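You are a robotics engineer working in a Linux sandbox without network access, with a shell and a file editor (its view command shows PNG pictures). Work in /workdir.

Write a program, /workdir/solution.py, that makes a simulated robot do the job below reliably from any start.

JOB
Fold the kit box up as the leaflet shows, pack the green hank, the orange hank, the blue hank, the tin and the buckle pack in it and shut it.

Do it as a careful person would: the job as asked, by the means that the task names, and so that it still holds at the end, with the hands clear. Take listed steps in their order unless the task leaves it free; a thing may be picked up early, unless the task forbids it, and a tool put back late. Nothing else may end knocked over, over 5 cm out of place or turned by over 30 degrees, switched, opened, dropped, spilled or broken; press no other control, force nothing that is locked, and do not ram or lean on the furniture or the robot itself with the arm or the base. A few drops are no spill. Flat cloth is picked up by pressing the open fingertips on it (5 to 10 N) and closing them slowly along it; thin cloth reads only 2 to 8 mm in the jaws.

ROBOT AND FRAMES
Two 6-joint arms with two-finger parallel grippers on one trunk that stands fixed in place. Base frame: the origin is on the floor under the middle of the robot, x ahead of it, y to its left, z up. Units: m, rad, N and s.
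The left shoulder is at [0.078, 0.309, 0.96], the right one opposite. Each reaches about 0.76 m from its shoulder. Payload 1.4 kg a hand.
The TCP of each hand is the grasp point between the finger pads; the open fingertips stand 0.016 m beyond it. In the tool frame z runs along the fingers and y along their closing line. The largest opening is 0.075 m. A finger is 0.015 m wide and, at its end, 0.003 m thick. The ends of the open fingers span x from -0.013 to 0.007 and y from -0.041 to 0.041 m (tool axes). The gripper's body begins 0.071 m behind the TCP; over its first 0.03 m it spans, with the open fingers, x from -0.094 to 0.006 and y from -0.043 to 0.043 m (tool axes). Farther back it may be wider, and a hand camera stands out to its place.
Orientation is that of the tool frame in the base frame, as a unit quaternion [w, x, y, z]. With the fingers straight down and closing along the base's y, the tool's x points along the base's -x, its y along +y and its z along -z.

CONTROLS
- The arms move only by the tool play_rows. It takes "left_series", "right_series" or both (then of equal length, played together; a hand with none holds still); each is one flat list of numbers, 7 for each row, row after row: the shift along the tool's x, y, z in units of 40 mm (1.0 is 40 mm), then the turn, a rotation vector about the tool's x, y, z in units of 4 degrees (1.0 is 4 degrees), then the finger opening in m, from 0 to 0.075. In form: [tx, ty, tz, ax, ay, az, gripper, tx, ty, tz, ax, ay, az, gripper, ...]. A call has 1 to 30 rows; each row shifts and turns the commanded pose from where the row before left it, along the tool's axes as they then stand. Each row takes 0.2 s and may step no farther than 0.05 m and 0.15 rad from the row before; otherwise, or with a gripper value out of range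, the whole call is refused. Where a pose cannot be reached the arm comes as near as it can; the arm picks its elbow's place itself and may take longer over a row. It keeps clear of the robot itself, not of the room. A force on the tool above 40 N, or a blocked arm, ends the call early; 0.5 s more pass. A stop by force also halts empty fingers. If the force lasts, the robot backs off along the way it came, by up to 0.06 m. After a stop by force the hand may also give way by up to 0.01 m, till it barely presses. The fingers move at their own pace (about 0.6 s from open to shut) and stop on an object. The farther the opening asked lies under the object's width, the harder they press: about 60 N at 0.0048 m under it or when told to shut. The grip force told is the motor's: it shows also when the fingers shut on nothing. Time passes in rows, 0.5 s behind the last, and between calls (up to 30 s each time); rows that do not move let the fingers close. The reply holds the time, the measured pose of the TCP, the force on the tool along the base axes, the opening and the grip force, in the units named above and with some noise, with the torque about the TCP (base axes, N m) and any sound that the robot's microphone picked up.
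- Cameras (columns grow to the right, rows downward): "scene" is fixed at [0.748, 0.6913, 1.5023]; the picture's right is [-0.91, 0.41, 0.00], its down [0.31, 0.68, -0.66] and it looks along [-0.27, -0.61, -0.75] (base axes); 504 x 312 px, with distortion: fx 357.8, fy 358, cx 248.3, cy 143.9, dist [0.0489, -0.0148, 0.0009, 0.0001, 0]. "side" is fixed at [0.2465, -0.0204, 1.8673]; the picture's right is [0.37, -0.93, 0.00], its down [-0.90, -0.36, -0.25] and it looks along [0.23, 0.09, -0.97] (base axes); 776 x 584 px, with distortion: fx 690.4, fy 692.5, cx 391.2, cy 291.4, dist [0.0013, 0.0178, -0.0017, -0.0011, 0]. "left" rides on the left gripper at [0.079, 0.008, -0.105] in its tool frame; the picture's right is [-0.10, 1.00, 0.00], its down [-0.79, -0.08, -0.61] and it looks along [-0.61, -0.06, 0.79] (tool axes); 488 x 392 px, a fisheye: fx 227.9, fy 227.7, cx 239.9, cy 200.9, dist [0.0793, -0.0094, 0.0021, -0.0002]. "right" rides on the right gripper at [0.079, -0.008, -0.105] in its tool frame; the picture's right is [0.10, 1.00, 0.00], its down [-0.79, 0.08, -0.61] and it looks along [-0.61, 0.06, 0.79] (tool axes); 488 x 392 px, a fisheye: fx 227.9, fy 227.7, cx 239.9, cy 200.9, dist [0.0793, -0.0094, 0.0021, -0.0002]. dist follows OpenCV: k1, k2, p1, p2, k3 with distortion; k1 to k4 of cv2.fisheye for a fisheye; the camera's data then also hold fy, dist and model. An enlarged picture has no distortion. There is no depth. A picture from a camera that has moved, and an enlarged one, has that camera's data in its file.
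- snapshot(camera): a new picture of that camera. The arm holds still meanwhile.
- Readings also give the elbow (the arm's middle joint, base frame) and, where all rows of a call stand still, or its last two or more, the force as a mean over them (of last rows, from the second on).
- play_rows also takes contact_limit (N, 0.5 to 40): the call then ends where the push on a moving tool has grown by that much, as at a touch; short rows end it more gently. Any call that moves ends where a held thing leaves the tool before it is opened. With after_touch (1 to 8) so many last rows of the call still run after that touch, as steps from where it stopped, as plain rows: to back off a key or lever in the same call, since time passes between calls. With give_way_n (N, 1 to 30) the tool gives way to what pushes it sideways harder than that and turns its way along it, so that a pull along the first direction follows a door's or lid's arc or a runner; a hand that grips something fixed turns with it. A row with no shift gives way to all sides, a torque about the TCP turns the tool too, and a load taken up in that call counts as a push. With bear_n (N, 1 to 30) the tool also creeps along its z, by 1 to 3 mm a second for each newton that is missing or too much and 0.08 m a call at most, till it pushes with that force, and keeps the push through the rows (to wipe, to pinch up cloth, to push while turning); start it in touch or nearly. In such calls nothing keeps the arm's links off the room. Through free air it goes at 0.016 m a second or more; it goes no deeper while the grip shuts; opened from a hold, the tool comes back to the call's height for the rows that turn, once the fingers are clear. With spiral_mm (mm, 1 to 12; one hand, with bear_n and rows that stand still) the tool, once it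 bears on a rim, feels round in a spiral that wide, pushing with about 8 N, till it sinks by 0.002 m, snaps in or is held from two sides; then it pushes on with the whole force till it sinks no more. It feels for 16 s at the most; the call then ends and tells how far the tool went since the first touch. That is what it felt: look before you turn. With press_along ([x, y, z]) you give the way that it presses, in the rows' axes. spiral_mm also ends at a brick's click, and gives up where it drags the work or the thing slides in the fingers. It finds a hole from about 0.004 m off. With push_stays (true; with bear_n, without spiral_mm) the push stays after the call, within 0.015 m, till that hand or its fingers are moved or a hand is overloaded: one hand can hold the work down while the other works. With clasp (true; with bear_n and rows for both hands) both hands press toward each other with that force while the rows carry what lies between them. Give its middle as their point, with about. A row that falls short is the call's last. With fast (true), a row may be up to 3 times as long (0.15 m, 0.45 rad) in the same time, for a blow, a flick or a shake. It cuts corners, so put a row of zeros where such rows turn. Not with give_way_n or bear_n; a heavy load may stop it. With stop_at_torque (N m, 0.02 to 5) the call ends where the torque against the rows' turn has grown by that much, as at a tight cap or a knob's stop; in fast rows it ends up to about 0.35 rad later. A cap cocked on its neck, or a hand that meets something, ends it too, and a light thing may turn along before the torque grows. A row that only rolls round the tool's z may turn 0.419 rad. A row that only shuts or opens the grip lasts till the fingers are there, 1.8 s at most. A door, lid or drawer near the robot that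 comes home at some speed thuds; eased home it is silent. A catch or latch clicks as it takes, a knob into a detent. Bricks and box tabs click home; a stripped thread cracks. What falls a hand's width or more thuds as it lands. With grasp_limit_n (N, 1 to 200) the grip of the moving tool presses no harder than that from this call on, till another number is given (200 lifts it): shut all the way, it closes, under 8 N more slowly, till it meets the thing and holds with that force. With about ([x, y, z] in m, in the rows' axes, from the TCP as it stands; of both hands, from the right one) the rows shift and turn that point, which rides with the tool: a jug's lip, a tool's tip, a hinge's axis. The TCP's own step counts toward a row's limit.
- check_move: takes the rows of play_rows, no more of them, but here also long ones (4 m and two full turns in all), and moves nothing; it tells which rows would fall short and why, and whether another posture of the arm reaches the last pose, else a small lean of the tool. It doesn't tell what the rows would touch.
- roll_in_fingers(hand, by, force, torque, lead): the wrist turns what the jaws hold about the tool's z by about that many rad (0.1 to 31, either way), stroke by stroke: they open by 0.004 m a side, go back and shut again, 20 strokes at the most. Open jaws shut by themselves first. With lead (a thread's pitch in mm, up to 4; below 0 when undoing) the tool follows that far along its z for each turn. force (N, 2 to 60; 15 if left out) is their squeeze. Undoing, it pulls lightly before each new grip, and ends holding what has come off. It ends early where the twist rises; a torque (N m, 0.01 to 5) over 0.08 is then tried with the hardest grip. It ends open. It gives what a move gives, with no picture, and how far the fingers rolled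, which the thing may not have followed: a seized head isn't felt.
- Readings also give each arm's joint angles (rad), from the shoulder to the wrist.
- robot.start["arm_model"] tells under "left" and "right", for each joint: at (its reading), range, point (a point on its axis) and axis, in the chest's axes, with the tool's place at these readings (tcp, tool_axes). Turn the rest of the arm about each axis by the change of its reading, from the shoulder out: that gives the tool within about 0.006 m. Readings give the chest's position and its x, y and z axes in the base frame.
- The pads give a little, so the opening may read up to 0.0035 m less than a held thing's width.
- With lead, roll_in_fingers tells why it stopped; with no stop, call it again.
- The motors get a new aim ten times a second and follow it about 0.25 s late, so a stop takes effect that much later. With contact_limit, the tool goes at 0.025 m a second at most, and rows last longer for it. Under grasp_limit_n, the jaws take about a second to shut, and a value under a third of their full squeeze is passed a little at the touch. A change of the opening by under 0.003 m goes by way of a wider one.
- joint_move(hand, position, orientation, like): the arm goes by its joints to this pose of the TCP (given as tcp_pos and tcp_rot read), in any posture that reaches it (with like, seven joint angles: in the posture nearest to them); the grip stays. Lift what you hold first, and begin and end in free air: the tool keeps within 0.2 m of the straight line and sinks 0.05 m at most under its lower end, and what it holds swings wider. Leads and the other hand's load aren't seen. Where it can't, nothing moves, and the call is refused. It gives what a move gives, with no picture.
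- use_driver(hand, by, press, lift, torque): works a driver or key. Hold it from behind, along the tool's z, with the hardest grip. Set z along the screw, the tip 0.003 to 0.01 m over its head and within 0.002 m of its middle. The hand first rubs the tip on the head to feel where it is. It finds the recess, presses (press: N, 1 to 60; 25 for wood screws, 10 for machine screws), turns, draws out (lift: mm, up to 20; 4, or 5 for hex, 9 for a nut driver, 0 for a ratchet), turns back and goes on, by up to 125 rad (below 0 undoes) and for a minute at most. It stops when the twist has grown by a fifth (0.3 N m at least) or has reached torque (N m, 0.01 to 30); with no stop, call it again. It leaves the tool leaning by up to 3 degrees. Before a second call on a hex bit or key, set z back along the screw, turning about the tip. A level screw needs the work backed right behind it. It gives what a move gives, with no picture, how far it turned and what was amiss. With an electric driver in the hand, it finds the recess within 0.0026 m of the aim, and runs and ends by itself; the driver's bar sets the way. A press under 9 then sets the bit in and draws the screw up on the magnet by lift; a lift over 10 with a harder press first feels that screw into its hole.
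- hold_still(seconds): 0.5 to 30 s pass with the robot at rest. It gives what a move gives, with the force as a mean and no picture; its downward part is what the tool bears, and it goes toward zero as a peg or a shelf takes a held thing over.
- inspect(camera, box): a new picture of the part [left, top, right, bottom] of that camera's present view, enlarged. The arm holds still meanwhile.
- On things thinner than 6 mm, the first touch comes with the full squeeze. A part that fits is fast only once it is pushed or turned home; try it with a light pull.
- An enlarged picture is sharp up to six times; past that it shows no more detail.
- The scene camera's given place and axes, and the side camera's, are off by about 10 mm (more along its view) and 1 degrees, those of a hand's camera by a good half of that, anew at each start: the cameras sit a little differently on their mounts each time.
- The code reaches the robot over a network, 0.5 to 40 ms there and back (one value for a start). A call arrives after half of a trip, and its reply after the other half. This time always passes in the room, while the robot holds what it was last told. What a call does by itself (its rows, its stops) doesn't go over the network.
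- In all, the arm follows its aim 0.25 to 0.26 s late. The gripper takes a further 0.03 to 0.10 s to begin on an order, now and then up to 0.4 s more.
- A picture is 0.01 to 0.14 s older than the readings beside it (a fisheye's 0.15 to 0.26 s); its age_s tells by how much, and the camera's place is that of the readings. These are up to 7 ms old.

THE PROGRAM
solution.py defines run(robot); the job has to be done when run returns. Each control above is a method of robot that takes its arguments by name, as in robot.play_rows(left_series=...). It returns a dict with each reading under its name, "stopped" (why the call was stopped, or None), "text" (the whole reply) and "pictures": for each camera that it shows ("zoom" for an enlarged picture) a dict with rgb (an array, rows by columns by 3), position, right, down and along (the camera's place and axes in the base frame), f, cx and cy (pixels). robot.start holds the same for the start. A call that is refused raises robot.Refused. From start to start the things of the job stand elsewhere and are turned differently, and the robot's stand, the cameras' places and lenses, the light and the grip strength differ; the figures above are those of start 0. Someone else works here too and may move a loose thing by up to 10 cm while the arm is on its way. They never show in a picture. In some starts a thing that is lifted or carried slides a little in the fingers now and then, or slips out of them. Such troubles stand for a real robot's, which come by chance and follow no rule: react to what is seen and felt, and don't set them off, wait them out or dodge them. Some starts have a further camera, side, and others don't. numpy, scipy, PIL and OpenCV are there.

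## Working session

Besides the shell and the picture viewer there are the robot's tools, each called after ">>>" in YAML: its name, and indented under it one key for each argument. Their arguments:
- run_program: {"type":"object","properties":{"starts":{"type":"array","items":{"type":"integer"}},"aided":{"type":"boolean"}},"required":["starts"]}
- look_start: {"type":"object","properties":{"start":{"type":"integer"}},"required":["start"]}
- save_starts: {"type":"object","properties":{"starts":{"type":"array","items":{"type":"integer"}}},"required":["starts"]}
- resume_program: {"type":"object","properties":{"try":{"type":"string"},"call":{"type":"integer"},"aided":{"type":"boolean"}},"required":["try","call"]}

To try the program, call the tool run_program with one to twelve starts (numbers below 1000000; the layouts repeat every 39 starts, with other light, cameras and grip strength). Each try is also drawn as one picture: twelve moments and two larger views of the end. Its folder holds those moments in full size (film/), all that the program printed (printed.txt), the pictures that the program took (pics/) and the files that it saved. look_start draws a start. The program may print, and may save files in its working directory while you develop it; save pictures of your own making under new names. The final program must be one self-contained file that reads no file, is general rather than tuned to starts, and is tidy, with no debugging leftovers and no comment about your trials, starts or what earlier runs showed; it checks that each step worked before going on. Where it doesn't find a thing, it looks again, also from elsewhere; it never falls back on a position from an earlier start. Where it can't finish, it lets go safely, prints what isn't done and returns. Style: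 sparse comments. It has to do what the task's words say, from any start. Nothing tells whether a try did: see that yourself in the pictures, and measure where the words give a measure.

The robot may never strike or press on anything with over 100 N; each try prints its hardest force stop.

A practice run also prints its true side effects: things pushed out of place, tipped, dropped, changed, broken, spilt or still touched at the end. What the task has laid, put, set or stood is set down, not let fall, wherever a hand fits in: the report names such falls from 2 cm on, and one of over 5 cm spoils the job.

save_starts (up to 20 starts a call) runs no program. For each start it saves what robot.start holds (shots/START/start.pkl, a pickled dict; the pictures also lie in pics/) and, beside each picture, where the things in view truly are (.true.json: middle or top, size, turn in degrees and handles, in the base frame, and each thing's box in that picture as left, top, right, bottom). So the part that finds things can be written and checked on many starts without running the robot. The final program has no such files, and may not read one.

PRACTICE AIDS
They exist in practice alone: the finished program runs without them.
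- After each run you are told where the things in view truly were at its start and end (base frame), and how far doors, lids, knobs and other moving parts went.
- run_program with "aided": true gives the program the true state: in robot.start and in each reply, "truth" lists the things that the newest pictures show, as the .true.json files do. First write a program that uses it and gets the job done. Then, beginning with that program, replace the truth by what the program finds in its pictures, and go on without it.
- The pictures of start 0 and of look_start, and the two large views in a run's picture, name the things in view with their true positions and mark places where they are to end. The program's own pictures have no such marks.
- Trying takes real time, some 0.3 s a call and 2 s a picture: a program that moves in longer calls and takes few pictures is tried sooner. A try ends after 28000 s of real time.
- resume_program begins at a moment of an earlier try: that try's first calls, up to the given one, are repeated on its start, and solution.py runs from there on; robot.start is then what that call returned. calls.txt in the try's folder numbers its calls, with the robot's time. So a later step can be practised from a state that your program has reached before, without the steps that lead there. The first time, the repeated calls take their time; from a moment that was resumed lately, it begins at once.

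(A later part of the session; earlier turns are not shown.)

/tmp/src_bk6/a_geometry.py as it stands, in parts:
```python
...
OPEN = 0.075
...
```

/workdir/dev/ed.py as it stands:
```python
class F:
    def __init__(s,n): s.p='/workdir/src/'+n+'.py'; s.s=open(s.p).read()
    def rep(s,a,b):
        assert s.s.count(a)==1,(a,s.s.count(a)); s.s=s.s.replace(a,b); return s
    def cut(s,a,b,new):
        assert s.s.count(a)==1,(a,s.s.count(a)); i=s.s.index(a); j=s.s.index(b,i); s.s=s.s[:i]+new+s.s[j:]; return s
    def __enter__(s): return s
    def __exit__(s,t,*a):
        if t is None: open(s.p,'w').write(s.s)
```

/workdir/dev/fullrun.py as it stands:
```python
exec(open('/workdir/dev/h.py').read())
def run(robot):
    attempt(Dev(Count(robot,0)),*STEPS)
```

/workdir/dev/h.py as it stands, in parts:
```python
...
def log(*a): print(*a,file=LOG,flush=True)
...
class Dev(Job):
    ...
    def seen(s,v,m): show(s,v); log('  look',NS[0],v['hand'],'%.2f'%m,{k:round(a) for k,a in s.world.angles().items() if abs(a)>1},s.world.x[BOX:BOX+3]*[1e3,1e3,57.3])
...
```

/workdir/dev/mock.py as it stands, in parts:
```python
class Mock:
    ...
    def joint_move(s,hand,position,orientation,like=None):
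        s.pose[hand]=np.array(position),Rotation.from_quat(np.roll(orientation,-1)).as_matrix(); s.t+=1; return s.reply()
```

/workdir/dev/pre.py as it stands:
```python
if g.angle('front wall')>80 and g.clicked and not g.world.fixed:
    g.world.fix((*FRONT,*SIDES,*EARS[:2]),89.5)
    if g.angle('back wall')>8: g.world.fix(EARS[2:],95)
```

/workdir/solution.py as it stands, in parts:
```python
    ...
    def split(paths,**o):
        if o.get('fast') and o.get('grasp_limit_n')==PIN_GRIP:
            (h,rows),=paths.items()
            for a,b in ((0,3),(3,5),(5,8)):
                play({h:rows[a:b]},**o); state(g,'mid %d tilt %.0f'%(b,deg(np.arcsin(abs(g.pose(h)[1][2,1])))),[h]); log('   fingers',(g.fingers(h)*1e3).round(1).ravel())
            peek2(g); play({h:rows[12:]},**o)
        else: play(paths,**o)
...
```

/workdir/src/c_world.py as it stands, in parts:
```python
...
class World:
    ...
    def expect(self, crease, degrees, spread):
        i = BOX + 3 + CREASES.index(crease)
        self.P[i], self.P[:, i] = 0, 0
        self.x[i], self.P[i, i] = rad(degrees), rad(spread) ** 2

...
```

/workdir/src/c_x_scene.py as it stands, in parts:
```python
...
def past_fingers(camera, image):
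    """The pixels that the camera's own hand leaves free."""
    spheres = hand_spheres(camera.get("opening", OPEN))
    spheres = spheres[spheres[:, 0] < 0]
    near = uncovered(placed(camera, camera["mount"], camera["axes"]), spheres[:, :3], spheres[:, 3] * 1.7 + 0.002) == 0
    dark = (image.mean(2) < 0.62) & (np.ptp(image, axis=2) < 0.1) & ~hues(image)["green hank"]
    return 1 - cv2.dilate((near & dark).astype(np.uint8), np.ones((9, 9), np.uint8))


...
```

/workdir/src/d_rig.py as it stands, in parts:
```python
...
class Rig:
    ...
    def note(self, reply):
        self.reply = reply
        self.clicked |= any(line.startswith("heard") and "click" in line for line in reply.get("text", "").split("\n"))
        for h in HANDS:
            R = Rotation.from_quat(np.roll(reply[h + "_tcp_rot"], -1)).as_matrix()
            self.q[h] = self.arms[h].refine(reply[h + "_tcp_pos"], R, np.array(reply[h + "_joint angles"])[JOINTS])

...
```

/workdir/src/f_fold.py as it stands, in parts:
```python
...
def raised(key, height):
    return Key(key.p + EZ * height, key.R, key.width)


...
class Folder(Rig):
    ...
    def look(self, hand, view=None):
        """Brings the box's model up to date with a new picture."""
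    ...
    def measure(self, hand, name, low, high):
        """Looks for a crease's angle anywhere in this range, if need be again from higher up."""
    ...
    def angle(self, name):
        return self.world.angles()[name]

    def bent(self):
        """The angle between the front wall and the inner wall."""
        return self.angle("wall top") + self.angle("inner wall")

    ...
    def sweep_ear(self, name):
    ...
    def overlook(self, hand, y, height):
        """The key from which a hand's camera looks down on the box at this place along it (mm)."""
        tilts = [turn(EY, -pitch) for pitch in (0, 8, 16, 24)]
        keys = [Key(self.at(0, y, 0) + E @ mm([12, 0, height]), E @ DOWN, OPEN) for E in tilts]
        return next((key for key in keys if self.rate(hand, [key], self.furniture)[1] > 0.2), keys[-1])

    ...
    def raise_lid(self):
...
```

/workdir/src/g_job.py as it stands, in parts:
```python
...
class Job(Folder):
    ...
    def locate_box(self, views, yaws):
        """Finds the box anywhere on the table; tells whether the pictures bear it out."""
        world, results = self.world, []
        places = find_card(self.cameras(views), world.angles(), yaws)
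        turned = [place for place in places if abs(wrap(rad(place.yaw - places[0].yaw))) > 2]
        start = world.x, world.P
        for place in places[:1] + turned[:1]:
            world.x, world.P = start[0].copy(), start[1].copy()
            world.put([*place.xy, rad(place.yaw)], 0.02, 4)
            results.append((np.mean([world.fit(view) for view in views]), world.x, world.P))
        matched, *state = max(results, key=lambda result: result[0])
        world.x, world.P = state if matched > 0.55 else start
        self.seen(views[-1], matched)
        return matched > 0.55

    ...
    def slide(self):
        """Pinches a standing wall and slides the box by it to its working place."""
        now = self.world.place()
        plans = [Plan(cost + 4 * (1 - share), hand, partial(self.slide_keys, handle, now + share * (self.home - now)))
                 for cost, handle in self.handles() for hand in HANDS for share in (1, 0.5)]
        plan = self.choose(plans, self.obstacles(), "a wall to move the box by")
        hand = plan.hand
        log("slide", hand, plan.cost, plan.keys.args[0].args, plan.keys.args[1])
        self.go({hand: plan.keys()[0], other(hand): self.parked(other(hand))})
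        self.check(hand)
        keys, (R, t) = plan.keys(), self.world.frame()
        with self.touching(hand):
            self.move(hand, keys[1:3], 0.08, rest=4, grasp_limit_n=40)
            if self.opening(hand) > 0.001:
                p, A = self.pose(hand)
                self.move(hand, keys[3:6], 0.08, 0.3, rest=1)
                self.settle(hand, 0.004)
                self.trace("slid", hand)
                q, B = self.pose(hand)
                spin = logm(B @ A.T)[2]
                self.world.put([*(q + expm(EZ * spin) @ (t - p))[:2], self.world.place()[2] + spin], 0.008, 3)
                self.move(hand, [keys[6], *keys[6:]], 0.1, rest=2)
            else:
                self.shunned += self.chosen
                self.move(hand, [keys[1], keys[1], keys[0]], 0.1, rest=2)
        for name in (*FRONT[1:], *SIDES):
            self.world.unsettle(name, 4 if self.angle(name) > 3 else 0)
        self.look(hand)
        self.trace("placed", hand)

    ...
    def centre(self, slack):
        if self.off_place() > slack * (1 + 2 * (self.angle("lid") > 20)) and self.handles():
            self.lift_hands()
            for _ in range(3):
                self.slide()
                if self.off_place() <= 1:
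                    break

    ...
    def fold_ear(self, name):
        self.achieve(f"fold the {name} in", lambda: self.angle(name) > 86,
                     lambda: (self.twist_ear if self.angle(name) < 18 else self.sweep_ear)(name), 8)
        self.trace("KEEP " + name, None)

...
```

```bash
cd /workdir; cat src/c_world.py; cat dev/lib.py; cat dev/pre.py; python3 -m pyflakes --version
```

```text
ARM_ERRORS = 22
BOX = 2 * ARM_ERRORS
APEXES = np.array([[0.0057, -0.0395, TIP], [0.0057, 0.0395, TIP]])


def placed(view, position, A):
    return {**view, "position": position, "right": A[:, 0], "down": A[:, 1], "along": A[:, 2]}


def sample(image, pixels):
    pixels = pixels.astype(np.float32)
    return cv2.remap(image, pixels[..., 0], pixels[..., 1], cv2.INTER_LINEAR)


def balanced(view):
    """The picture in units of the table's white."""
    image = view["rgb"].astype(np.float32)
    light = image.sum(2) + 1
    pale = (np.ptp(image, axis=2) < 0.073 * light) & (light > np.percentile(light, 70))
    return image / (np.median(image[pale], 0) if pale.sum() > 50 else np.float32(200))


def card_map(image):
    """1 where a balanced picture shows card, -1 where it shows the table, and 0 elsewhere."""
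    r, g, b = np.moveaxis(cv2.GaussianBlur(image, (0, 0), 0.8), 2, 0)
    light = (r + g + b) / 3 + 1e-3
    warm, hue = (r - b) / light, (g - b) / (r - b + 1e-6)
    card = (warm > 0.28) & (warm < 0.95) & (hue > 0.3) & (hue < 0.72) & (light > 0.1)
    return card.astype(np.float32) - ((abs(warm) < 0.16) & (light > 0.42))


def uncovered(camera, centres, radii):
    """The pixels that none of these spheres hides."""
    mask = np.ones(camera["rgb"].shape[:2], np.uint8)
    circle = np.exp(2j * np.pi * np.arange(12) / 12)
    for centre, radius in zip(centres, radii):
        ray = unit(centre - camera["position"])
        if ray @ camera["along"] > 0.1:
            side = unit(np.cross(ray, camera["down"]))
            ring = centre + radius * (np.outer(circle.real, side) + np.outer(circle.imag, np.cross(ray, side)))
            cv2.fillPoly(mask, [project(camera, ring).clip(-9999, 9999).astype(np.int32)], 0)
    return mask


def shadow(camera, places):
    """The pixels that the card covers, at half size."""
    mask = np.zeros((np.array(camera["rgb"].shape[:2]) + 1) // 2, np.uint8)
    rings = [RINGS[name] @ R.T + t for name, (R, t) in places.items()]
    pixels = (project(camera, np.vstack(rings)) * 8).clip(-99999, 99999).astype(np.int32)
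    for ring in np.split(pixels, np.cumsum([len(ring) for ring in rings[:-1]])):
        cv2.fillPoly(mask, [ring], 1, shift=4)
    return mask


def open_edges(camera, places, names, clear=()):
    """Both ends, in the picture, of each piece of these panels' edges that no card hides."""
    rims = [(np.c_[RIMS[name][:, :2], np.full(len(RIMS[name]), CARD / 2)] @ places[name][0].T + places[name][1],
             RIMS[name][:, 2:] @ places[name][0][:, :2].T, RIMS[name][:, :1:-1] * [-1, 1] @ places[name][0][:, :2].T)
            for name in names]
    X, out, along = map(np.concatenate, zip(*rims))
    eye, solid = camera["position"], {name: place for name, place in places.items() if name not in clear}
    keep = (cast(solid, eye, X + out * 0.001)[1] > 0.96) & (unit(X - eye) @ camera["along"] > 0.3)
    return project(camera, (X - along * 0.003)[keep]), project(camera, (X + along * 0.003)[keep])


def find_fingertips(view):
    """Where the open fingers end in their own camera's picture, or None."""
    expected = project(placed(view, view["mount"], view["axes"]), APEXES)
    light, found = view["rgb"].astype(np.float32).max(2), []
    for x, y in expected.astype(int):
        patch = cv2.resize(light[y - 30:y + 45, x - 30:x + 31], None, fx=4, fy=4, interpolation=cv2.INTER_CUBIC)
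        level = (np.percentile(patch[-60:], 20) + np.percentile(patch[:120], 30)) / 2
        labels = cv2.connectedComponents((patch < level).astype(np.uint8))[1]
        low = labels[-8:][labels[-8:] > 0]
        if not len(low):
            return None
        rows, columns = np.nonzero(labels == np.bincount(low).argmax())
        top = rows.min()
        if top < 8 or np.ptp(columns[rows < top + 16]) > 48:
            return None
        found.append([(columns[rows < top + 8].mean() + 0.5) / 4 + x - 30.5, top / 4 + y - 30.5])
    split = np.diff(found - expected, axis=0)[0]
    return np.array(found) if abs(split[0]) < 18 and abs(split[1]) < 4.5 else None


class World:
    """A Kalman filter over both arms' errors, the box's place and its crease angles.

    An arm's errors are its joints' offsets and sag, its foot's shift and tilt, and its camera's shift and tilt.
    """

    def __init__(self, arms):
        self.arms = arms
        arm = [0.01, 0.012, 0.012, 0.04, 0.04, 0.04, *rad([0.08, 0.1, 0.4, 0.7]), *[0.0015] * 3, 0.008, 0.014, 0.004,
               0.004, 0.004, 0.006, *[0.011] * 3]
        self.P = np.diag(np.square(arm * 2 + [0.01, 0.01, 0.03] + [1e-3] * len(CREASES)))
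        self.x, self.fixed = np.zeros(len(self.P)), set()

    def errors(self, hand):
        return self.x[HANDS.index(hand) * ARM_ERRORS:][:ARM_ERRORS]

    def weight_moments(self, hand, q):
        p, R, P, A = self.arms[hand].fk(q, True)
        centres = np.array([(P[1] + P[2]) / 2, (P[2] + P[3]) / 2, P[4], P[5], p + R @ [-0.04, 0, -0.09]])
        weights = np.array([13.7, 9.8, 4.4, 3.9, 6.9])
        levers = np.array([weights[j - 1:] @ (centres[j - 1:] - P[j]) for j in (1, 2, 3, 4)])
        return A[1:5, 1] * levers[:, 0] - A[1:5, 0] * levers[:, 1]

    def tool(self, hand, q, slopes=False):
        """The tool's true pose at these joint readings, and how it moves with the arm's errors."""
        arm, e, moments = self.arms[hand], self.errors(hand), self.weight_moments(hand, q)
        p, R, J = arm.jacobian(q + e[:6] + np.r_[0, e[6:10] * moments, 0])
        E, foot = expm(e[13:16]), arm.points[0]
        p, R = foot + E @ (p - foot) + e[10:13], E @ R
        if not slopes:
            return p, R
        stand = np.eye(6)
        stand[:3, 3:] = -skew(p - foot)
        return p, R, np.hstack([J, J[:, 1:5] * moments, stand])

    def readings(self, hand, p, R, q):
        """The joint readings, near q, at which the tool truly has this pose."""
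        limits = self.arms[hand].limits
        for _ in range(30):
            a, B, J = self.tool(hand, q, True)
            miss = np.r_[p - a, 0.2 * logm(R @ B.T)]
            if norm(miss) < 1e-4:
                break
            J = J[:, :6] * np.repeat([1, 0.2], 3)[:, None]
            step = J.T @ np.linalg.solve(J @ J.T + 1e-4 * np.eye(6), miss)
            q = np.clip(q + step * min(1, 0.5 / abs(step).max()), limits[:, 0] + 0.02, limits[:, 1] - 0.02)
        if norm(miss) > 0.008:
            raise Trouble(f"the {hand} hand cannot reach its aim")
        return q

    def camera(self, view):
        """A hand picture's camera at its true place, and how that place moves with the state."""
        e, k = self.errors(view["hand"]), HANDS.index(view["hand"]) * ARM_ERRORS
        p, R, J = self.tool(view["hand"], view["q"], True)
        position = p + R @ (view["mount"] + e[16:19])
        J[:3] -= skew(position - p) @ J[3:]
        H = np.zeros((6, len(self.x)))
        H[:, k:k + 16], H[:3, k + 16:k + 19], H[3:, k + 19:k + 22] = J, R, R
        return placed(view, position, R @ expm(e[19:22]) @ view["axes"]), H

    def place(self):
        return self.x[BOX:BOX + 3].copy()

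    def put(self, place, shift, degrees):
        k = slice(BOX, BOX + 3)
        self.x[k], self.P[k], self.P[:, k] = place, 0, 0
        self.loosen(shift, degrees)

    def frame(self, box=None):
        box = self.x[BOX:] if box is None else box
        return expm(EZ * box[2]), np.array([box[0], box[1], TABLE])

    def angles(self, box=None):
        return dict(zip(CREASES, deg((self.x[BOX:] if box is None else box)[3:])))

    def places(self, box=None):
        return fold(self.angles(box), *self.frame(box))

    def loosen(self, shift, degrees):
        k = np.arange(BOX, BOX + 3)
        self.P[k, k] += np.square([shift, shift, rad(degrees)])

    def expect(self, crease, degrees, spread):
        i = BOX + 3 + CREASES.index(crease)
        self.P[i], self.P[:, i] = 0, 0
        self.x[i], self.P[i, i] = rad(degrees), rad(spread) ** 2

    def unsettle(self, crease, degrees):
        i = BOX + 3 + CREASES.index(crease)
        self.P[i, i] += rad(degrees) ** 2 * (crease not in self.fixed)

    def fix(self, creases, degrees):
        for crease in creases:
            self.expect(crease, degrees, 0.5)
            self.fixed.add(crease)

    def see_fingertips(self, view):
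        found = find_fingertips(view)
        if found is None:
            return

        def expected(e):
            return project(placed(view, view["mount"] + e[:3], expm(e[3:]) @ view["axes"]), APEXES).ravel()

        k, before = HANDS.index(view["hand"]) * ARM_ERRORS + 16, self.x.copy()
        for _ in range(3):
            e, H = self.x[k:k + 6], np.zeros((4, len(self.x)))
            H[:, k:k + 6] = np.array([(expected(e + d) - expected(e)) / 1e-5 for d in np.eye(6) * 1e-5]).T
            gain = self.P @ H.T @ np.linalg.inv(H @ self.P @ H.T + np.eye(4) * 0.16)
            self.x = before + gain @ (found.ravel() - expected(e) + H @ (self.x - before))
        self.P -= gain @ H @ self.P

    def silhouette(self, camera, box):
        """Points on the card's edges that stand against the table: place, direction, outward normal and panel."""
        places, eye, rows = self.places(box), camera["position"], []
        for i, (name, (R, t)) in enumerate(places.items()):
            at, out, e = RIMS[name][:, :2], RIMS[name][:, 2:], R.T @ (eye - t)
            z = np.where((((e[:2] - at) * out).sum(1) > 0) == (e[2] > CARD / 2), 0, CARD)
            rows.append((np.c_[at, z] @ R.T + t, np.c_[-out[:, 1], out[:, 0], 0 * z] @ R.T,
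                         np.c_[out, z / CARD - 0.5] @ R.T, np.full(len(z), i)))
        X, D, out, who = map(np.concatenate, zip(*rows))
        N = unit(np.cross(D, X - eye))
        N *= np.sign((N * out).sum(1))[:, None]
        pixels, size = project(camera, X), np.array(camera["rgb"].shape[1::-1])
        keep = ((pixels > 4) & (pixels < size - 5)).all(1) & (unit(X - eye) @ camera["along"] > 0.2)
        for beside in (0.003, 0.022):
            keep[keep] = cast(places, eye, (X + N * norm(X - eye, axis=1)[:, None] * beside)[keep])[0] < 0
        return X[keep], D[keep], N[keep], who[keep]

    def motion(self, X, who, box):
        """How points on the panels move with the box's place and creases."""
        places, M = self.places(box), np.zeros((len(X), 3, len(box)))
        M[:, 0, 0] = M[:, 1, 1] = 1
        M[:, :, 2] = np.cross(EZ, X - places["base"][1])
        for i, name in enumerate(PANELS):
            own = who == i
            while name != "base" and own.any():
                panel = PANELS[name]
                R, t = places[panel.parent]
                M[own, :, 3 + CREASES.index(name)] = np.cross(R @ panel.axis, X[own] - R @ panel.pivot - t)
                name = panel.parent
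        return M

    def linearised(self, camera, box):
        """The silhouette's pixels, their outward normals, and their shifts with the camera's and the box's state."""
        X, D, N, who = self.silhouette(camera, box)
        pixels = project(camera, X)
        G = np.stack([(project(camera, X + e) - pixels) / 1e-4 for e in np.eye(3) * 1e-4], 2)
        normal = unit(np.einsum("nij,nj->ni", G, D))[:, ::-1] * [1, -1]
        normal *= np.sign(np.einsum("ni,nij,nj->n", normal, G, N))[:, None]
        g = np.einsum("ni,nij->nj", normal, G)
        J = np.c_[-g, -np.cross(X - camera["position"], g), np.einsum("nj,njk->nk", g, self.motion(X, who, box))]
        return pixels, normal, J

    def varied(self, camera, d):
        A = expm(d[3:6]) @ np.c_[camera["right"], camera["down"], camera["along"]]
        return placed(camera, camera["position"] + d[:3], A), self.x[BOX:] + d[6:]

    def search(self, first, S, labels):
        """The change of the camera's and the box's state that lays the card's shape best over the labels."""
        spread = np.sqrt(S.diagonal())
        firmer = np.r_[np.ones(9), np.minimum(1, rad(8) / spread[9:])]
        prior = np.linalg.inv(S * np.outer(firmer, firmer))

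        def score(d):
            camera, box = self.varied(first, d)
            return cv2.sumElems(labels * shadow(camera, self.places(box)))[0] - 25 * np.sqrt(1 + d @ prior @ d)

        d = np.zeros(len(S))
        J = self.linearised(*self.varied(first, d))[2][:, :9]
        if len(J) < 10:
            return d
        root = np.linalg.cholesky(S[:9, :9])
        _, sizes, V = np.linalg.svd(J @ root / np.sqrt(len(J)), full_matrices=False)
        ways = [(size, np.r_[root @ v / size, d[9:]]) for size, v in zip(sizes, V)]
        creases = [(spread[i], np.eye(len(d))[i]) for i in range(9, len(d)) if spread[i] > rad(2)]
        best = score(d)
        for step in (16, 8, 4, 2):
            for _ in range(6):
                before = best
                moves = [[way * step * k for k in (-2, -1, 1, 2)] for size, way in ways if size > step / 8]
                moves += [[way * rad(step / 2) * k for k in range(-6, 7) if 0 < rad(step / 2) * abs(k) < 5 * size]
                          for size, way in creases]
                for line in moves:
                    best, d = max([(best, d)] + [(score(d + move), d + move) for move in line], key=lambda e: e[0])
                if best < before + 5:
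                    break
        return d

    def overlap(self, view):
        """The share of the believed card that a picture shows as table, and of the card shown that is believed."""
        camera = self.camera(view)[0]
        labels = (card_map(balanced(view)) * uncovered(camera, *view["arm"]))[::2, ::2]
        within = labels[shadow(camera, self.places()) > 0]
        return (within < 0).sum() / max(500, (within != 0).sum()), (within > 0).sum() / max(500, (labels > 0).sum())

    def gauge(self, view, crease, angles):
        """The crease's angle at which its panel's edges, also those before other card, show best; and by how much."""
        image, camera = balanced(view), self.camera(view)[0]
        light = cv2.GaussianBlur(np.log(image.mean(2) + 0.06), (0, 0), 0.7)
        clear = uncovered(camera, *view["arm"]) & past_fingers(camera, image)
        labels, moving = (card_map(image) * clear)[::2, ::2], riders(crease)
        free = clear.astype(np.float32)
        for a, b in zip(*open_edges(camera, self.places(), set(PANELS) - set(moving), moving)):
            cv2.line(free, *np.round([a, b]).astype(int).tolist(), 0.3, 3)
        free *= clear

        def score(angle):
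            places = fold({**self.angles(), crease: angle}, *self.frame())
            a, b = open_edges(camera, places, moving)
            area = cv2.sumElems(labels * shadow(camera, places))[0] / 5
            if not len(a):
                return area
            across = unit(b - a)[:, ::-1] * [1, -1]
            lines = np.linspace(a, b, 5, axis=1)[:, :, None] + np.arange(-3, 4)[:, None] * across[:, None, None]
            profile = sample(light, lines.reshape(len(a), -1, 2)).reshape(len(a), 5, -1).mean(1)
            step = abs(profile[:, 2:] - profile[:, :-2]).max(1)
            weight = norm(b - a, axis=1) * sample(free, (a + b)[None] / 2)[0]
            return area + weight @ (np.minimum(step / 0.14, 1) - 0.5)

        scores = np.convolve(np.pad([score(angle) for angle in angles], 1, "edge"), [0.25, 0.5, 0.25], "valid")
        best = angles[scores.argmax()]
        return best, scores.max() - scores[abs(angles - best) > 15].max()

    def fit(self, view):
        """Fits the card to a hand picture, searching wider if need be; gives the share of its outline that matched."""
        best = self.fitted(view, 0)
        if best[0] < 0.8:
            bent = np.array([abs(angle) > 3 and name not in self.fixed for name, angle in self.angles().items()])
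            wide = self.fitted(view, np.r_[np.zeros(6), 0.008, 0.008, rad(3), rad(5) * bent])
            best = wide if wide[0] > best[0] + 0.08 else best
        if best[0] > 0.5:
            self.x, self.P = best[1:]
        return best[0]

    def fitted(self, view, doubt):
        image = balanced(view)
        brown, light = image[..., 0] - image[..., 2], image.mean(2)
        first, H = self.camera(view)
        clear = uncovered(first, *view["arm"]) & past_fingers(first, image)
        H = np.vstack([H, np.eye(len(self.x))[BOX:]])
        noise = np.diag(np.square([0.0006] * 3 + [0.0025] * 3 + [1e-5] * (len(H) - 6)))
        S = H @ self.P @ H.T + noise + np.eye(len(H)) * doubt ** 2
        d = self.search(first, S, (card_map(image) * clear)[::2, ::2])
        jump = np.r_[np.zeros(BOX), d[6:]] ** 2
        P = self.P + np.diag(np.where(jump > 4 * self.P.diagonal(), jump, 0))
        S = H @ P @ H.T + noise
        prior = np.linalg.inv(S)
        for reach in (8, 6, 4, 3, 2, 2):
            pixels, normal, J = self.linearised(*self.varied(first, d))
            if len(J) < 25:
                return 0, self.x, self.P
            offset, found = find_edges(brown, light, pixels, normal, reach)
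            seen = sample(clear * np.float32(1), pixels[None])[0] > 0.9
            step = np.zeros(len(d))
            for _ in range(4):
                miss = offset - J @ step
                weight = found * seen / (1 + (miss / (0.3 * reach)) ** 2) / (0.5 * reach) ** 2
                information = J.T @ (J * weight[:, None]) + prior
                step = np.linalg.solve(information, J.T @ (weight * offset) - prior @ d)
            d = d + step
        matched = found & seen & (abs(miss) < 1)
        share = matched.sum() / max(50, (matched | seen & (sample(light, pixels[None])[0] > 0.3)).sum())
        gain = P @ H.T @ prior
        P -= gain @ (S - np.linalg.inv(information)) @ gain.T
        return share, self.x + gain @ d, (P + P.T) / 2


def find_edges(brown, light, pixels, normal, reach):
    """How far along each normal the card gives way to the table, and whether it does."""
    steps = np.arange(-reach - 4, reach + 4.01, 0.5)
    lines = pixels[:, None] + steps[None, :, None] * normal[:, None]
    B, L = cv2.GaussianBlur(sample(brown, lines), (9, 1), 1.6), sample(light, lines)
    before, after = B[:, 1:-15], B[:, 15:-1]
    drop = (B[:, 6:-10] - B[:, 10:-6]) * ((L[:, 15:-1] > 0.45) & (before > 0.1) & (after < 0.6 * before)) + 1e-6
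    best = (drop * (1 - 0.3 * (steps[8:-8] / reach) ** 2)).argmax(1)
    k, i = best.clip(1, drop.shape[1] - 2), np.arange(len(best))
    a, b, c = drop[i, k - 1], drop[i, k], drop[i, k + 1]
    return steps[k + 8] + 0.5 * np.clip(0.5 * (a - c) / (a - 2 * b + c - 1e-9), -1, 1), (b > 0.04) & (best == k)
import glob
for _f in sorted(glob.glob('/workdir/src/*.py')): exec(compile(open(_f).read(),_f,'exec'))
np.set_printoptions(precision=3, suppress=True, linewidth=200)
if g.angle('front wall')>80 and g.clicked and not g.world.fixed:
    g.world.fix((*FRONT,*SIDES,*EARS[:2]),89.5)
    if g.angle('back wall')>8: g.world.fix(EARS[2:],95)
python3.13: No module named pyflakes
```

```bash
cd /workdir; python3 dev/cl.py 101_start149/ 40 300 'look|spot' | cut -c1-200 | head -120
```

```text
/workdir/runs/101_start149/
42 after L tip 3 -174 83 miss -3 2 -0 F -5 2 -3 w 74.7 g 0 {I=17 T=4} @503,0.062,-178,0
 stroke inner wall flip 1 lean -20 tilt 48 along 0 pin 3.0 shut 4.0
47 gripped L tip 7 -166 0 miss -7 1 3 F -1 -0 24 w 49.1 g 11 {T=2} @503,0.063,-178,0
53 after L tip -1 -174 82 miss 1 0 1 F 0 1 -2 w 74.9 g 0 {I=24 T=4} @503,0.063,-178,0
 stroke inner wall flip 1 lean -20 tilt 48 along 0 pin 3.0 shut 4.0
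59 gripped L tip 8 -164 -0 miss -8 0 4 F 1 -1 26 w 47.4 g 10 {T=2} @503,0.063,-178,0
66 after L tip 0 -173 79 miss -0 -0 4 F 1 -0 -3 w 75.2 g 0 {I=35 T=4} @503,0.063,-178,0
66 KEEP bent L tip 0 -173 79 miss -0 -0 4 F 1 -0 -3 w 75.2 g 0 R tip 174 375 215 miss -1 -1 -0 F -1 -0 -0 w 75.1 g 0 {} @503,0.063,-178,0
keep KEEP bent t 65.7 call 53
slide left 1.2256403025841334 (0, -1, 0, 52) [0.455 0.02 2.985]
74 slid L tip 16 -123 28 miss 1 0 -2 F 5 -0 2 w 2.4 g 36 {I=42 T=8 F=1} @466,0.026,173,0
76 placed L tip 3 -195 68 miss -1 1 2 F 1 1 -2 w 59.6 g 0 {I=35} @466,0.026,173,0
WHY ['', 'stopped in row 16 (right hand): the arm was blocked (hand on something outside); the commanded pose is now the measured one']
stopped 
84 stop L tip 169 -282 218 miss -0 0 -0 F 1 -0 1 w 59.6 g 0 R tip -120 55 1 miss -0 -0 -0 F 13 6 4 w 61.9 g 0 {} @464,0.026,173,0
91 after R tip -123 55 15 miss -3 -2 7 F 8 5 2 w 75.0 g 0 {} @462,0.025,173,0
TROUBLE raise the left side no way to reach the left side
slide left 1.3439078592118086 (0, -1, 0, 64) [0.42 0.04 3.142]
103 slid L tip 59 -161 36 miss 3 -8 -5 F -5 -0 5 w 2.3 g 35 {I=51} @427,0.031,-178,0
104 placed L tip 1 -194 80 miss -0 1 -0 F -0 -1 -2 w 75.0 g 0 {I=35} @427,0.031,-178,0
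 stroke left side flip -1 lean -20 tilt 34 along -1 pin 15.0 shut 11.3
112 gripped L tip -119 -56 -3 miss -2 1 4 F -5 -1 21 w 68.9 g 11 {} @429,0.031,-178,0
118 after L tip -123 -57 82 miss 1 3 1 F 0 -0 -2 w 74.9 g 0 {Ls=17 T=4 I=29} @428,0.032,-178,0
 stroke left side flip 1 lean -20 tilt 48 along -1 pin 16.6 shut 12.4
126 gripped L tip -118 -55 2 miss -1 -0 2 F -4 1 22 w 68.0 g 9 {} @429,0.032,-178,0
133 after L tip -128 -53 78 miss -1 -1 5 F 3 -2 -1 w 75.0 g 0 {Ls=25} @422,0.031,-177,0
overfold left side 151 left 0.91 -1 [ 0.259 -0.  -0.966] 1
143 push 137 L tip -72 -54 29 miss 1 -1 -6 F -2 -2 9 w 0.1 g 42 {Lfe=-10 Ls=140 Lbe=-10} @421,0.031,-177,0
144 push 139 L tip -71 -53 28 miss 0 -2 -5 F -5 -1 8 w 0.1 g 42 {Lfe=-14 Ls=142 Lbe=-14} @421,0.031,-177,0
145 push 142 L tip -69 -53 26 miss -1 -2 -3 F -7 1 10 w 0.1 g 42 {Lfe=-20 Ls=144 Lbe=-20} @421,0.031,-177,0
146 push 145 L tip -68 -53 25 miss -2 -2 -2 F -5 -0 12 w 0.1 g 42 {Lfe=-25 Ls=146 Lbe=-25} @421,0.031,-177,0
147 push 147 L tip -67 -53 24 miss -3 -2 -0 F -5 -1 12 w 0.1 g 42 {Lfe=-29 Lbe=-29} @421,0.031,-177,0
148 push 149 L tip -66 -53 23 miss -4 -2 1 F -4 -0 13 w 0.1 g 42 {Lfe=-34 Ls=149 Lbe=-34} @421,0.031,-177,0
154 over 160 L tip -62 -53 16 miss -8 -2 8 F -5 -2 11 w 0.1 g 42 R tip 26 47 0 miss -6 -2 3 F -2 0 20 w 0.0 g 43 {Lfe=-73 Ls=160 Lbe=-73} @421,0.031,-177,0
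157 after L tip -144 -53 80 miss 0 1 3 F 1 -0 -3 w 0.1 g 42 {Lfe=-39 Ls=93 Lbe=-39} @421,0.031,-177,0
157 KEEP left side L tip -144 -53 80 miss 0 1 3 F 1 -0 -3 w 0.1 g 42 R tip 27 49 0 miss -6 -2 3 F -1 -1 20 w 0.0 g 42 {} @421,0.031,-177,0
keep KEEP left side t 156.6 call 111
TROUBLE raise the right side no way to reach the right side
slide left 1.3113629821698636 (0, -1, 0, 52) [0.45 0.02 3.142]
170 slid L tip -40 -148 29 miss -0 -3 -2 F 6 -1 2 w 2.4 g 35 {I=42 T=8} @456,0.02,-179,0
172 placed L tip 2 -199 69 miss 0 0 1 F 1 1 -2 w 60.7 g 0 {I=35} @456,0.02,-179,0
 stroke right side flip -1 lean 20 tilt 34 along 0 pin 15.0 shut 11.3
179 gripped L tip 124 -5 -2 miss -4 5 3 F 6 -1 24 w 66.5 g 16 {} @456,0.02,-179,0
WHY ['', 'stopped in row 9 (left hand): the force on the tool passed its limit at 40 N ']
stopped 
181 stop L tip 119 -3 25 miss 0 -0 0 F -0 1 0 w 54.8 g 0 R tip 120 336 216 miss -0 -0 0 F 0 -0 -0 w 0.0 g 43 {Rs=18} @458,0.02,-179,0
190 after L tip 130 -7 19 miss -3 4 4 F -0 0 -3 w 74.8 g 0 {Rs=14} @458,0.02,-179,0
 stroke right side flip 1 lean -20 tilt 34 along 0 pin 16.3 shut 12.3
197 gripped R tip 128 4 1 miss -9 -4 3 F 2 -1 24 w 65.5 g 10 {} @458,0.02,-179,0
203 after R tip 126 2 79 miss -2 -1 3 F -0 1 -2 w 75.3 g 0 {Rs=20} @461,0.019,-179,0
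overfold right side 151 left 0.22 -1 [ 0. 0. -1.] 1
218 push 175 L tip 44 -59 7 miss 26 4 17 F 5 -2 1 w 0.2 g 40 {} @461,0.019,-179,0
223 over 0 L tip 43 -59 7 miss 27 4 17 F 5 -4 -0 w 0.2 g 40 R tip -19 48 -2 miss -1 -3 5 F -0 -1 19 w 0.0 g 40 {} @461,0.019,-179,0
gauge right side 18 348
226 after L tip 139 -60 82 miss 0 3 -0 F -0 0 -2 w 0.2 g 40 {} @461,0.019,-179,0
overfold right side 155 left 0.3 -1 [ 0. 0. -1.] 1
232 push 143 L tip 69 -56 26 miss -1 1 -5 F 11 -2 13 w 0.2 g 39 {Rs=142 Rfe=-12 Rbe=-12} @463,0.018,180,0
233 push 145 L tip 68 -55 25 miss -0 0 -4 F 4 1 13 w 0.2 g 40 {Rs=144 Rfe=-19 Rbe=-19} @463,0.018,180,0
234 push 147 L tip 67 -55 24 miss 0 0 -2 F 7 -1 13 w 0.2 g 40 {Rfe=-24 Rbe=-24} @463,0.018,180,0
235 push 149 L tip 66 -55 23 miss 1 0 -1 F 7 -1 15 w 0.2 g 40 {Rfe=-28 Rs=147 Rbe=-28} @463,0.018,180,0
236 push 150 L tip 66 -55 22 miss 2 0 -0 F 3 0 15 w 0.2 g 40 {Rfe=-34 Rbe=-34} @463,0.018,180,0
237 push 155 L tip 64 -56 19 miss 4 1 3 F 5 -1 15 w 0.2 g 40 {Rfe=-49 Rs=153 Rbe=-49} @463,0.018,180,0
242 over 161 L tip 62 -55 15 miss 6 0 7 F 5 -0 13 w 0.2 g 39 R tip -20 48 -2 miss 1 -3 5 F -2 -0 19 w 0.0 g 41 {Rfe=-74 Rs=160 Rbe=-74 T=6} @463,0.018,180,0
245 after L tip 140 -54 85 miss 1 1 -0 F 1 0 -3 w 0.2 g 40 {Rfe=-40 Rs=94 Rbe=-40} @463,0.018,180,0
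245 KEEP right side L tip 140 -54 85 miss 1 1 -0 F 1 0 -3 w 0.2 g 40 R tip -18 48 -2 miss 1 -3 5 F -1 -1 19 w 0.0 g 40 {} @463,0.018,180,0
keep KEEP right side t 245.0 call 167
gauge left front ear -39 162
left front ear left (1, 0, 20)
260 twist L tip -84 -86 31 miss -2 2 4 F -4 2 -2 w 42.1 g 0 {Lfe=71 Ls=83} @463,0.018,180,0
gauge left front ear 33 115
262 ear left L tip -78 -97 64 miss -3 0 6 F -4 1 -2 w 54.2 g 0 {Lfe=34} @463,0.018,180,0
gauge left front ear 33 40
left front ear left (1, 18, 20)
280 ear L tip -97 -37 22 miss -2 1 1 F 4 -4 1 w 12.3 g 9 {Lfe=172 Ls=102} @463,0.018,180,0
gauge left front ear 93 31
282 ear left L tip -91 -95 83 miss 0 3 2 F 0 1 -2 w 43.9 g 0 {Lfe=96 Ls=91} @46,0.019,-180,0
282 KEEP left front ear L tip -91 -95 83 miss 0 3 2 F 0 1 -2 w 43.9 g 0 R tip 1 169 -1 miss -1 -2 4 F -1 -2 19 w 0.0 g 40 {} @46,0.019,-180,0
keep KEEP left front ear t 281.6 call 191
gauge right front ear -42 123
right front ear left (1, 0, 0)
291 twist L tip 81 -88 36 miss 5 0 -1 F 2 -3 2 w 41.5 g 1 {Rfe=74 Rs=86} @46,0.019,-180,0
gauge right front ear 24 5
gauge right front ear 30 9
295 ear left L tip 99 -98 108 miss -0 3 0 F 0 -0 -2 w 54.7 g 0 {Rfe=34} @46,0.019,-180,0
gauge right front ear 33 19
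right front ear left (-1, 18, 0)
```

```bash
cd /workdir; cp -r src /tmp/src_bk7; cat > /tmp/e1.py <<'EOF'
import sys; sys.path.insert(0,'/workdir/dev')
from ed import F
with F('f_fold') as f:
    f.rep('self.pin = 0.003 if name == "inner wall"','self.pin = -0.001 if name == "inner wall"')
with F('g_job') as f:
    f.rep('np.interp(slope, (52, 64), (0.06, OPEN))','np.interp(slope, (52, 64), (0.066, OPEN))')
    f.rep('''            strokes.append("inner wall" if self.bent() > 6 else "wall top")
''','''            if len(strokes) > 3:
                self.centre(2.5)
            strokes.append("inner wall" if self.bent() > 6 else "wall top")
''')
    f.rep('lambda: self.bent() > 33 - len(strokes), act, 9, np.inf)','lambda: self.bent() > 33 - len(strokes), act, 12, np.inf)')
    f.rep('''            self.fold_ear(name)
''','''            self.fold_ear(name)
        self.world.fix(EARS[2:], 96)
''')
    f.rep('''        def act():
            # An ear that has come out again would jam the back wall.
            ear = min(EARS[2:], key=self.angle)
            if self.angle(ear) < 82:
                self.sweep_ear(ear)
            else:
                self.raise_lid()
''','''        def raised():
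            return self.angle("back wall") + self.angle("lid") > 13

        def act():
            # An ear that has come out again jams the back wall.
            ear = min(EARS[2:], key=self.angle)
            if self.angle(ear) < 82:
                return self.sweep_ear(ear)
            hand = self.raise_lid()
            if not raised():
                self.go({hand: self.overlook(hand, 80, 140)})
                for ear in EARS[2:]:
                    self.world.fixed.discard(ear)
                    self.measure(hand, ear, 30, 116)
''')
    f.rep('''lambda: self.angle("back wall") + self.angle("lid") > 13, act, 7, 1.7)
        self.world.fix(EARS[2:], 95)''','''raised, act, 7, 1.7)
        self.world.fix(EARS[2:], 96)''')
with F('f_fold') as f:
    f.rep('''        self.world.expect("lid", 0, 5)
        self.look(hand)
''','''        self.world.expect("lid", 0, 5)
        self.look(hand)
        return hand
''')
EOF
python3 /tmp/e1.py; sed -i 's/def raised():/def risen():/; s/if not raised():/if not risen():/; s/"raise the lid", raised, act/"raise the lid", risen, act/' src/g_job.py; grep -n "risen" src/g_job.py; cat dev/d1.py; cat dev/sm.py | head -30
```

```text
314:        def risen():
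323:            if not risen():
332:        self.achieve("raise the lid", risen, act, 7, 1.7)
import sys
exec(open('/workdir/dev/fake.py').read())
for n in map(int,sys.argv[1:]):
    LOG=open('/tmp/dry/%d.log'%n,'w')
    t=time.time(); g=fake(n); res='ok'
    try:
        for f in (g.survey,g.bend_inner_wall,g.raise_sides,g.fold_ears,g.close_front,g.fold_lid,g.pack,g.shut,g.leave): f()
    except Trouble as e: res='FAILED '+str(e)
    LOG.close(); L=open('/tmp/dry/%d.log'%n).read()
    print(n,res,'home',(g.home*[1e3,1e3,57.3]).round(),'t %.0f'%g.reply['t'],'cpu %.0f'%(time.time()-t),sorted(set(l[8:] for l in L.split('\n') if l.startswith('TROUBLE'))),flush=True)
# short summary of runs: milestones, troubles
import sys,glob,re
for d in sorted(glob.glob('/workdir/runs/%s*'%sys.argv[1])):
    out=[]; t=0; acts=[]
    for l in open(d+'/log.txt'):
        w=l.split()
        if not w: continue
        if w[0].isdigit(): t=int(w[0])
        if w[0]=='stroke': acts.append('s')
        elif w[0] in('overfold','slide','lift','roll','raise','pack','lid'): acts.append({'overfold':'o','slide':'S','lift':'L','roll':'R','raise':'U','pack':'p','lid':'D'}[w[0]])
        elif len(w)>1 and w[1]=='twist': acts.append('t')
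        elif len(w)>2 and w[1]=='ear' and w[2]!='left': acts.append('w')
        elif w[0]=='keep' and len(w)>2:
            n=l.split('KEEP')[-1].split(' t ')[0].split(); out.append('%s[%s]%d#%s'%(''.join(x[0] for x in n) if len(n)>1 else n[0][:5],''.join(acts),t,w[-1])); acts=[]
        elif w[0]=='WHY': out.append('<stop@%d %s>'%(t,re.sub(r".*stopped in|\(the readings.*|the force on the tool passed its limit at|; the commanded.*",'',l.strip())[:70]))
        elif w[0] in('TROUBLE','GAVE','ALL','realign') or 'Error' in l or l.startswith('  File'): out.append('<%s@%d>'%(l.strip()[:110],t))
    print(d[14:],' '.join(out),''.join(acts),'end',t,'\n')
```

```bash
cd /workdir; (python3 dev/d1.py 24 > /tmp/d24.txt 2>&1 &); cat > dev/build.py <<'EOF'
# builds the self-contained program: python3 dev/build.py [out]
import ast,glob,re,sys
text=''.join(open(f).read() for f in sorted(glob.glob('/workdir/src/*.py')))
def hook(n):
    if isinstance(n,ast.FunctionDef) and n.name in('seen','trace','log'): return True
    if isinstance(n,ast.Expr) and isinstance(n.value,ast.Call):
        f=n.value.func
        return isinstance(f,ast.Name) and f.id=='log' or isinstance(f,ast.Attribute) and f.attr in('trace','seen')
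lines=text.split('\n'); drop=set()
for n in ast.walk(ast.parse(text)):
    if hook(n):
        if 'world.fit(' in ast.unparse(n): print('!! hook with effect',ast.unparse(n))
        drop|=set(range(n.lineno-1,n.end_lineno+(isinstance(n,ast.FunctionDef))))
text='\n'.join(l for i,l in enumerate(lines) if i not in drop)
text=text.replace('.get("opening", OPEN)','["opening"]')
for _ in range(2):
    lines=text.split('\n')
    for n in ast.walk(ast.parse(text)):
        if isinstance(n,ast.ExceptHandler) and n.name and not any(isinstance(m,ast.Name) and m.id==n.name for m in ast.walk(n)):
            lines[n.lineno-1]=lines[n.lineno-1].replace(' as '+n.name,'')
    text='\n'.join(lines)
text=re.sub(r'\n{4,}','\n\n\n',text).rstrip()+'\n'
tree=ast.parse(text)
loads={n.id for n in ast.walk(tree) if isinstance(n,ast.Name) and isinstance(n.ctx,ast.Load)}|{n.attr for n in ast.walk(tree) if isinstance(n,ast.Attribute) and isinstance(n.ctx,ast.Load)}
for n in ast.walk(tree):
    if isinstance(n,(ast.FunctionDef,ast.ClassDef)) and n.name not in loads and n.name not in('run','__init__'): print('unused def',n.name)
    if isinstance(n,ast.FunctionDef):
        st={m.id for m in ast.walk(n) if isinstance(m,ast.Name) and isinstance(m.ctx,ast.Store)}|{a.arg for a in n.args.args}
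        ld={m.id for m in ast.walk(n) if isinstance(m,ast.Name) and isinstance(m.ctx,ast.Load)}
        if st-ld-{'_','self'}: print('unused in',n.name,st-ld-{'_','self'})
    if isinstance(n,(ast.Import,ast.ImportFrom)):
        for a in n.names:
            if (a.asname or a.name) not in loads: print('unused import',a.name)
for n in tree.body:
    if isinstance(n,ast.Assign):
        for m in ast.walk(n):
            if isinstance(m,ast.Name) and isinstance(m.ctx,ast.Store) and m.id.isupper() and m.id not in loads: print('unused const',m.id)
out=sys.argv[1] if len(sys.argv)>1 else '/workdir/build.py'
open(out,'w').write(text); print(out,len(text.split('\n')),'lines; longest',max(map(len,text.split('\n'))))
EOF
python3 dev/build.py; head -60 src/a_geometry.py; sleep 45; cat /tmp/d24.txt
```

```text
!! hook with effect self.seen(view, self.world.fit(view))
"""Folds the kit box, packs it and shuts it."""
import itertools
from collections import namedtuple
from contextlib import contextmanager, suppress
from functools import cache, partial

import cv2
import numpy as np
from scipy.spatial.distance import cdist
from scipy.spatial.transform import Rotation

rad, deg, norm = np.radians, np.degrees, np.linalg.norm
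EX, EY, EZ = np.eye(3)
HANDS = ("left", "right")
JOINTS = [0, 1, 3, 4, 5, 6]
TABLE = 0.74
TIP = 0.016
OPEN = 0.075


class Trouble(Exception):
    """A step went wrong."""


class Stopped(Trouble):
    """The robot ended a move early."""


class Lost(Trouble):
    """The pictures do not bear out the box's model."""


class Moved(Trouble):
    """Something is not where the plan had it."""


class Barred(Trouble):
    """The robot is in its own way."""


class OutOfReach(Trouble):
    """No plan is in reach while the box stands where it does."""


def mm(a):
    return np.array(a, float) / 1000


def unit(v):
    v = np.asarray(v, float)
    return v / (norm(v, axis=-1, keepdims=True) + 1e-12)


def skew(v):
    return np.array([[0, -v[2], v[1]], [v[2], 0, -v[0]], [-v[1], v[0], 0]])


def expm(v):
    return cv2.Rodrigues(np.asarray(v, float))[0]

24 ok home [410. -40.   3.] t 546 cpu 26 []Traceback (most recent call last):
  File "/workdir/dev/build.py", line 18, in <module>
    for n in ast.walk(ast.parse(text)):
                      ~~~~~~~~~^^^^^^
    return compile(source, filename, mode, flags,
                   _feature_version=feature_version, optimize=optimize)
  File "<unknown>", line 985
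    def play(self, paths, **options):
IndentationError: expected an indented block after 'except' statement on line 983
```

```bash
cd /workdir; cat > /tmp/e2.py <<'EOF'
import sys; sys.path.insert(0,'/workdir/dev')
from ed import F
with F('d_rig') as f:
    f.rep('''        try:
            self.note(self.robot.joint_move(''','''        with suppress(self.robot.Refused):
            self.note(self.robot.joint_move(''')
    f.rep('''            self.astray.discard(hand)
        except self.robot.Refused as refusal:
            log("realign", refusal)
''','''            self.astray.discard(hand)
''')
with F('g_job') as f:
    f.rep('''            self.seen(view, self.world.fit(view))
''','''            self.world.fit(view)
''')
EOF
python3 /tmp/e2.py; python3 dev/build.py; grep -n "def log" -r src dev/h.py; grep -n 'get("opening"' src/*
```

```text
unused in slide {'R'}
/workdir/build.py 2438 lines; longest 131
src/a_geometry.py:62:def logm(R):
dev/h.py:6:def log(*a): print(*a,file=LOG,flush=True)
src/c_x_scene.py:38:    spheres = hand_spheres(camera.get("opening", OPEN))
```

```bash
cd /workdir; sed -i 's/keys, (R, t) = plan.keys(), self.world.frame()/keys, t = plan.keys(), self.world.frame()[1]/' src/g_job.py; cp dev/fullrun.py solution.py
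```

```text
(no output)
```

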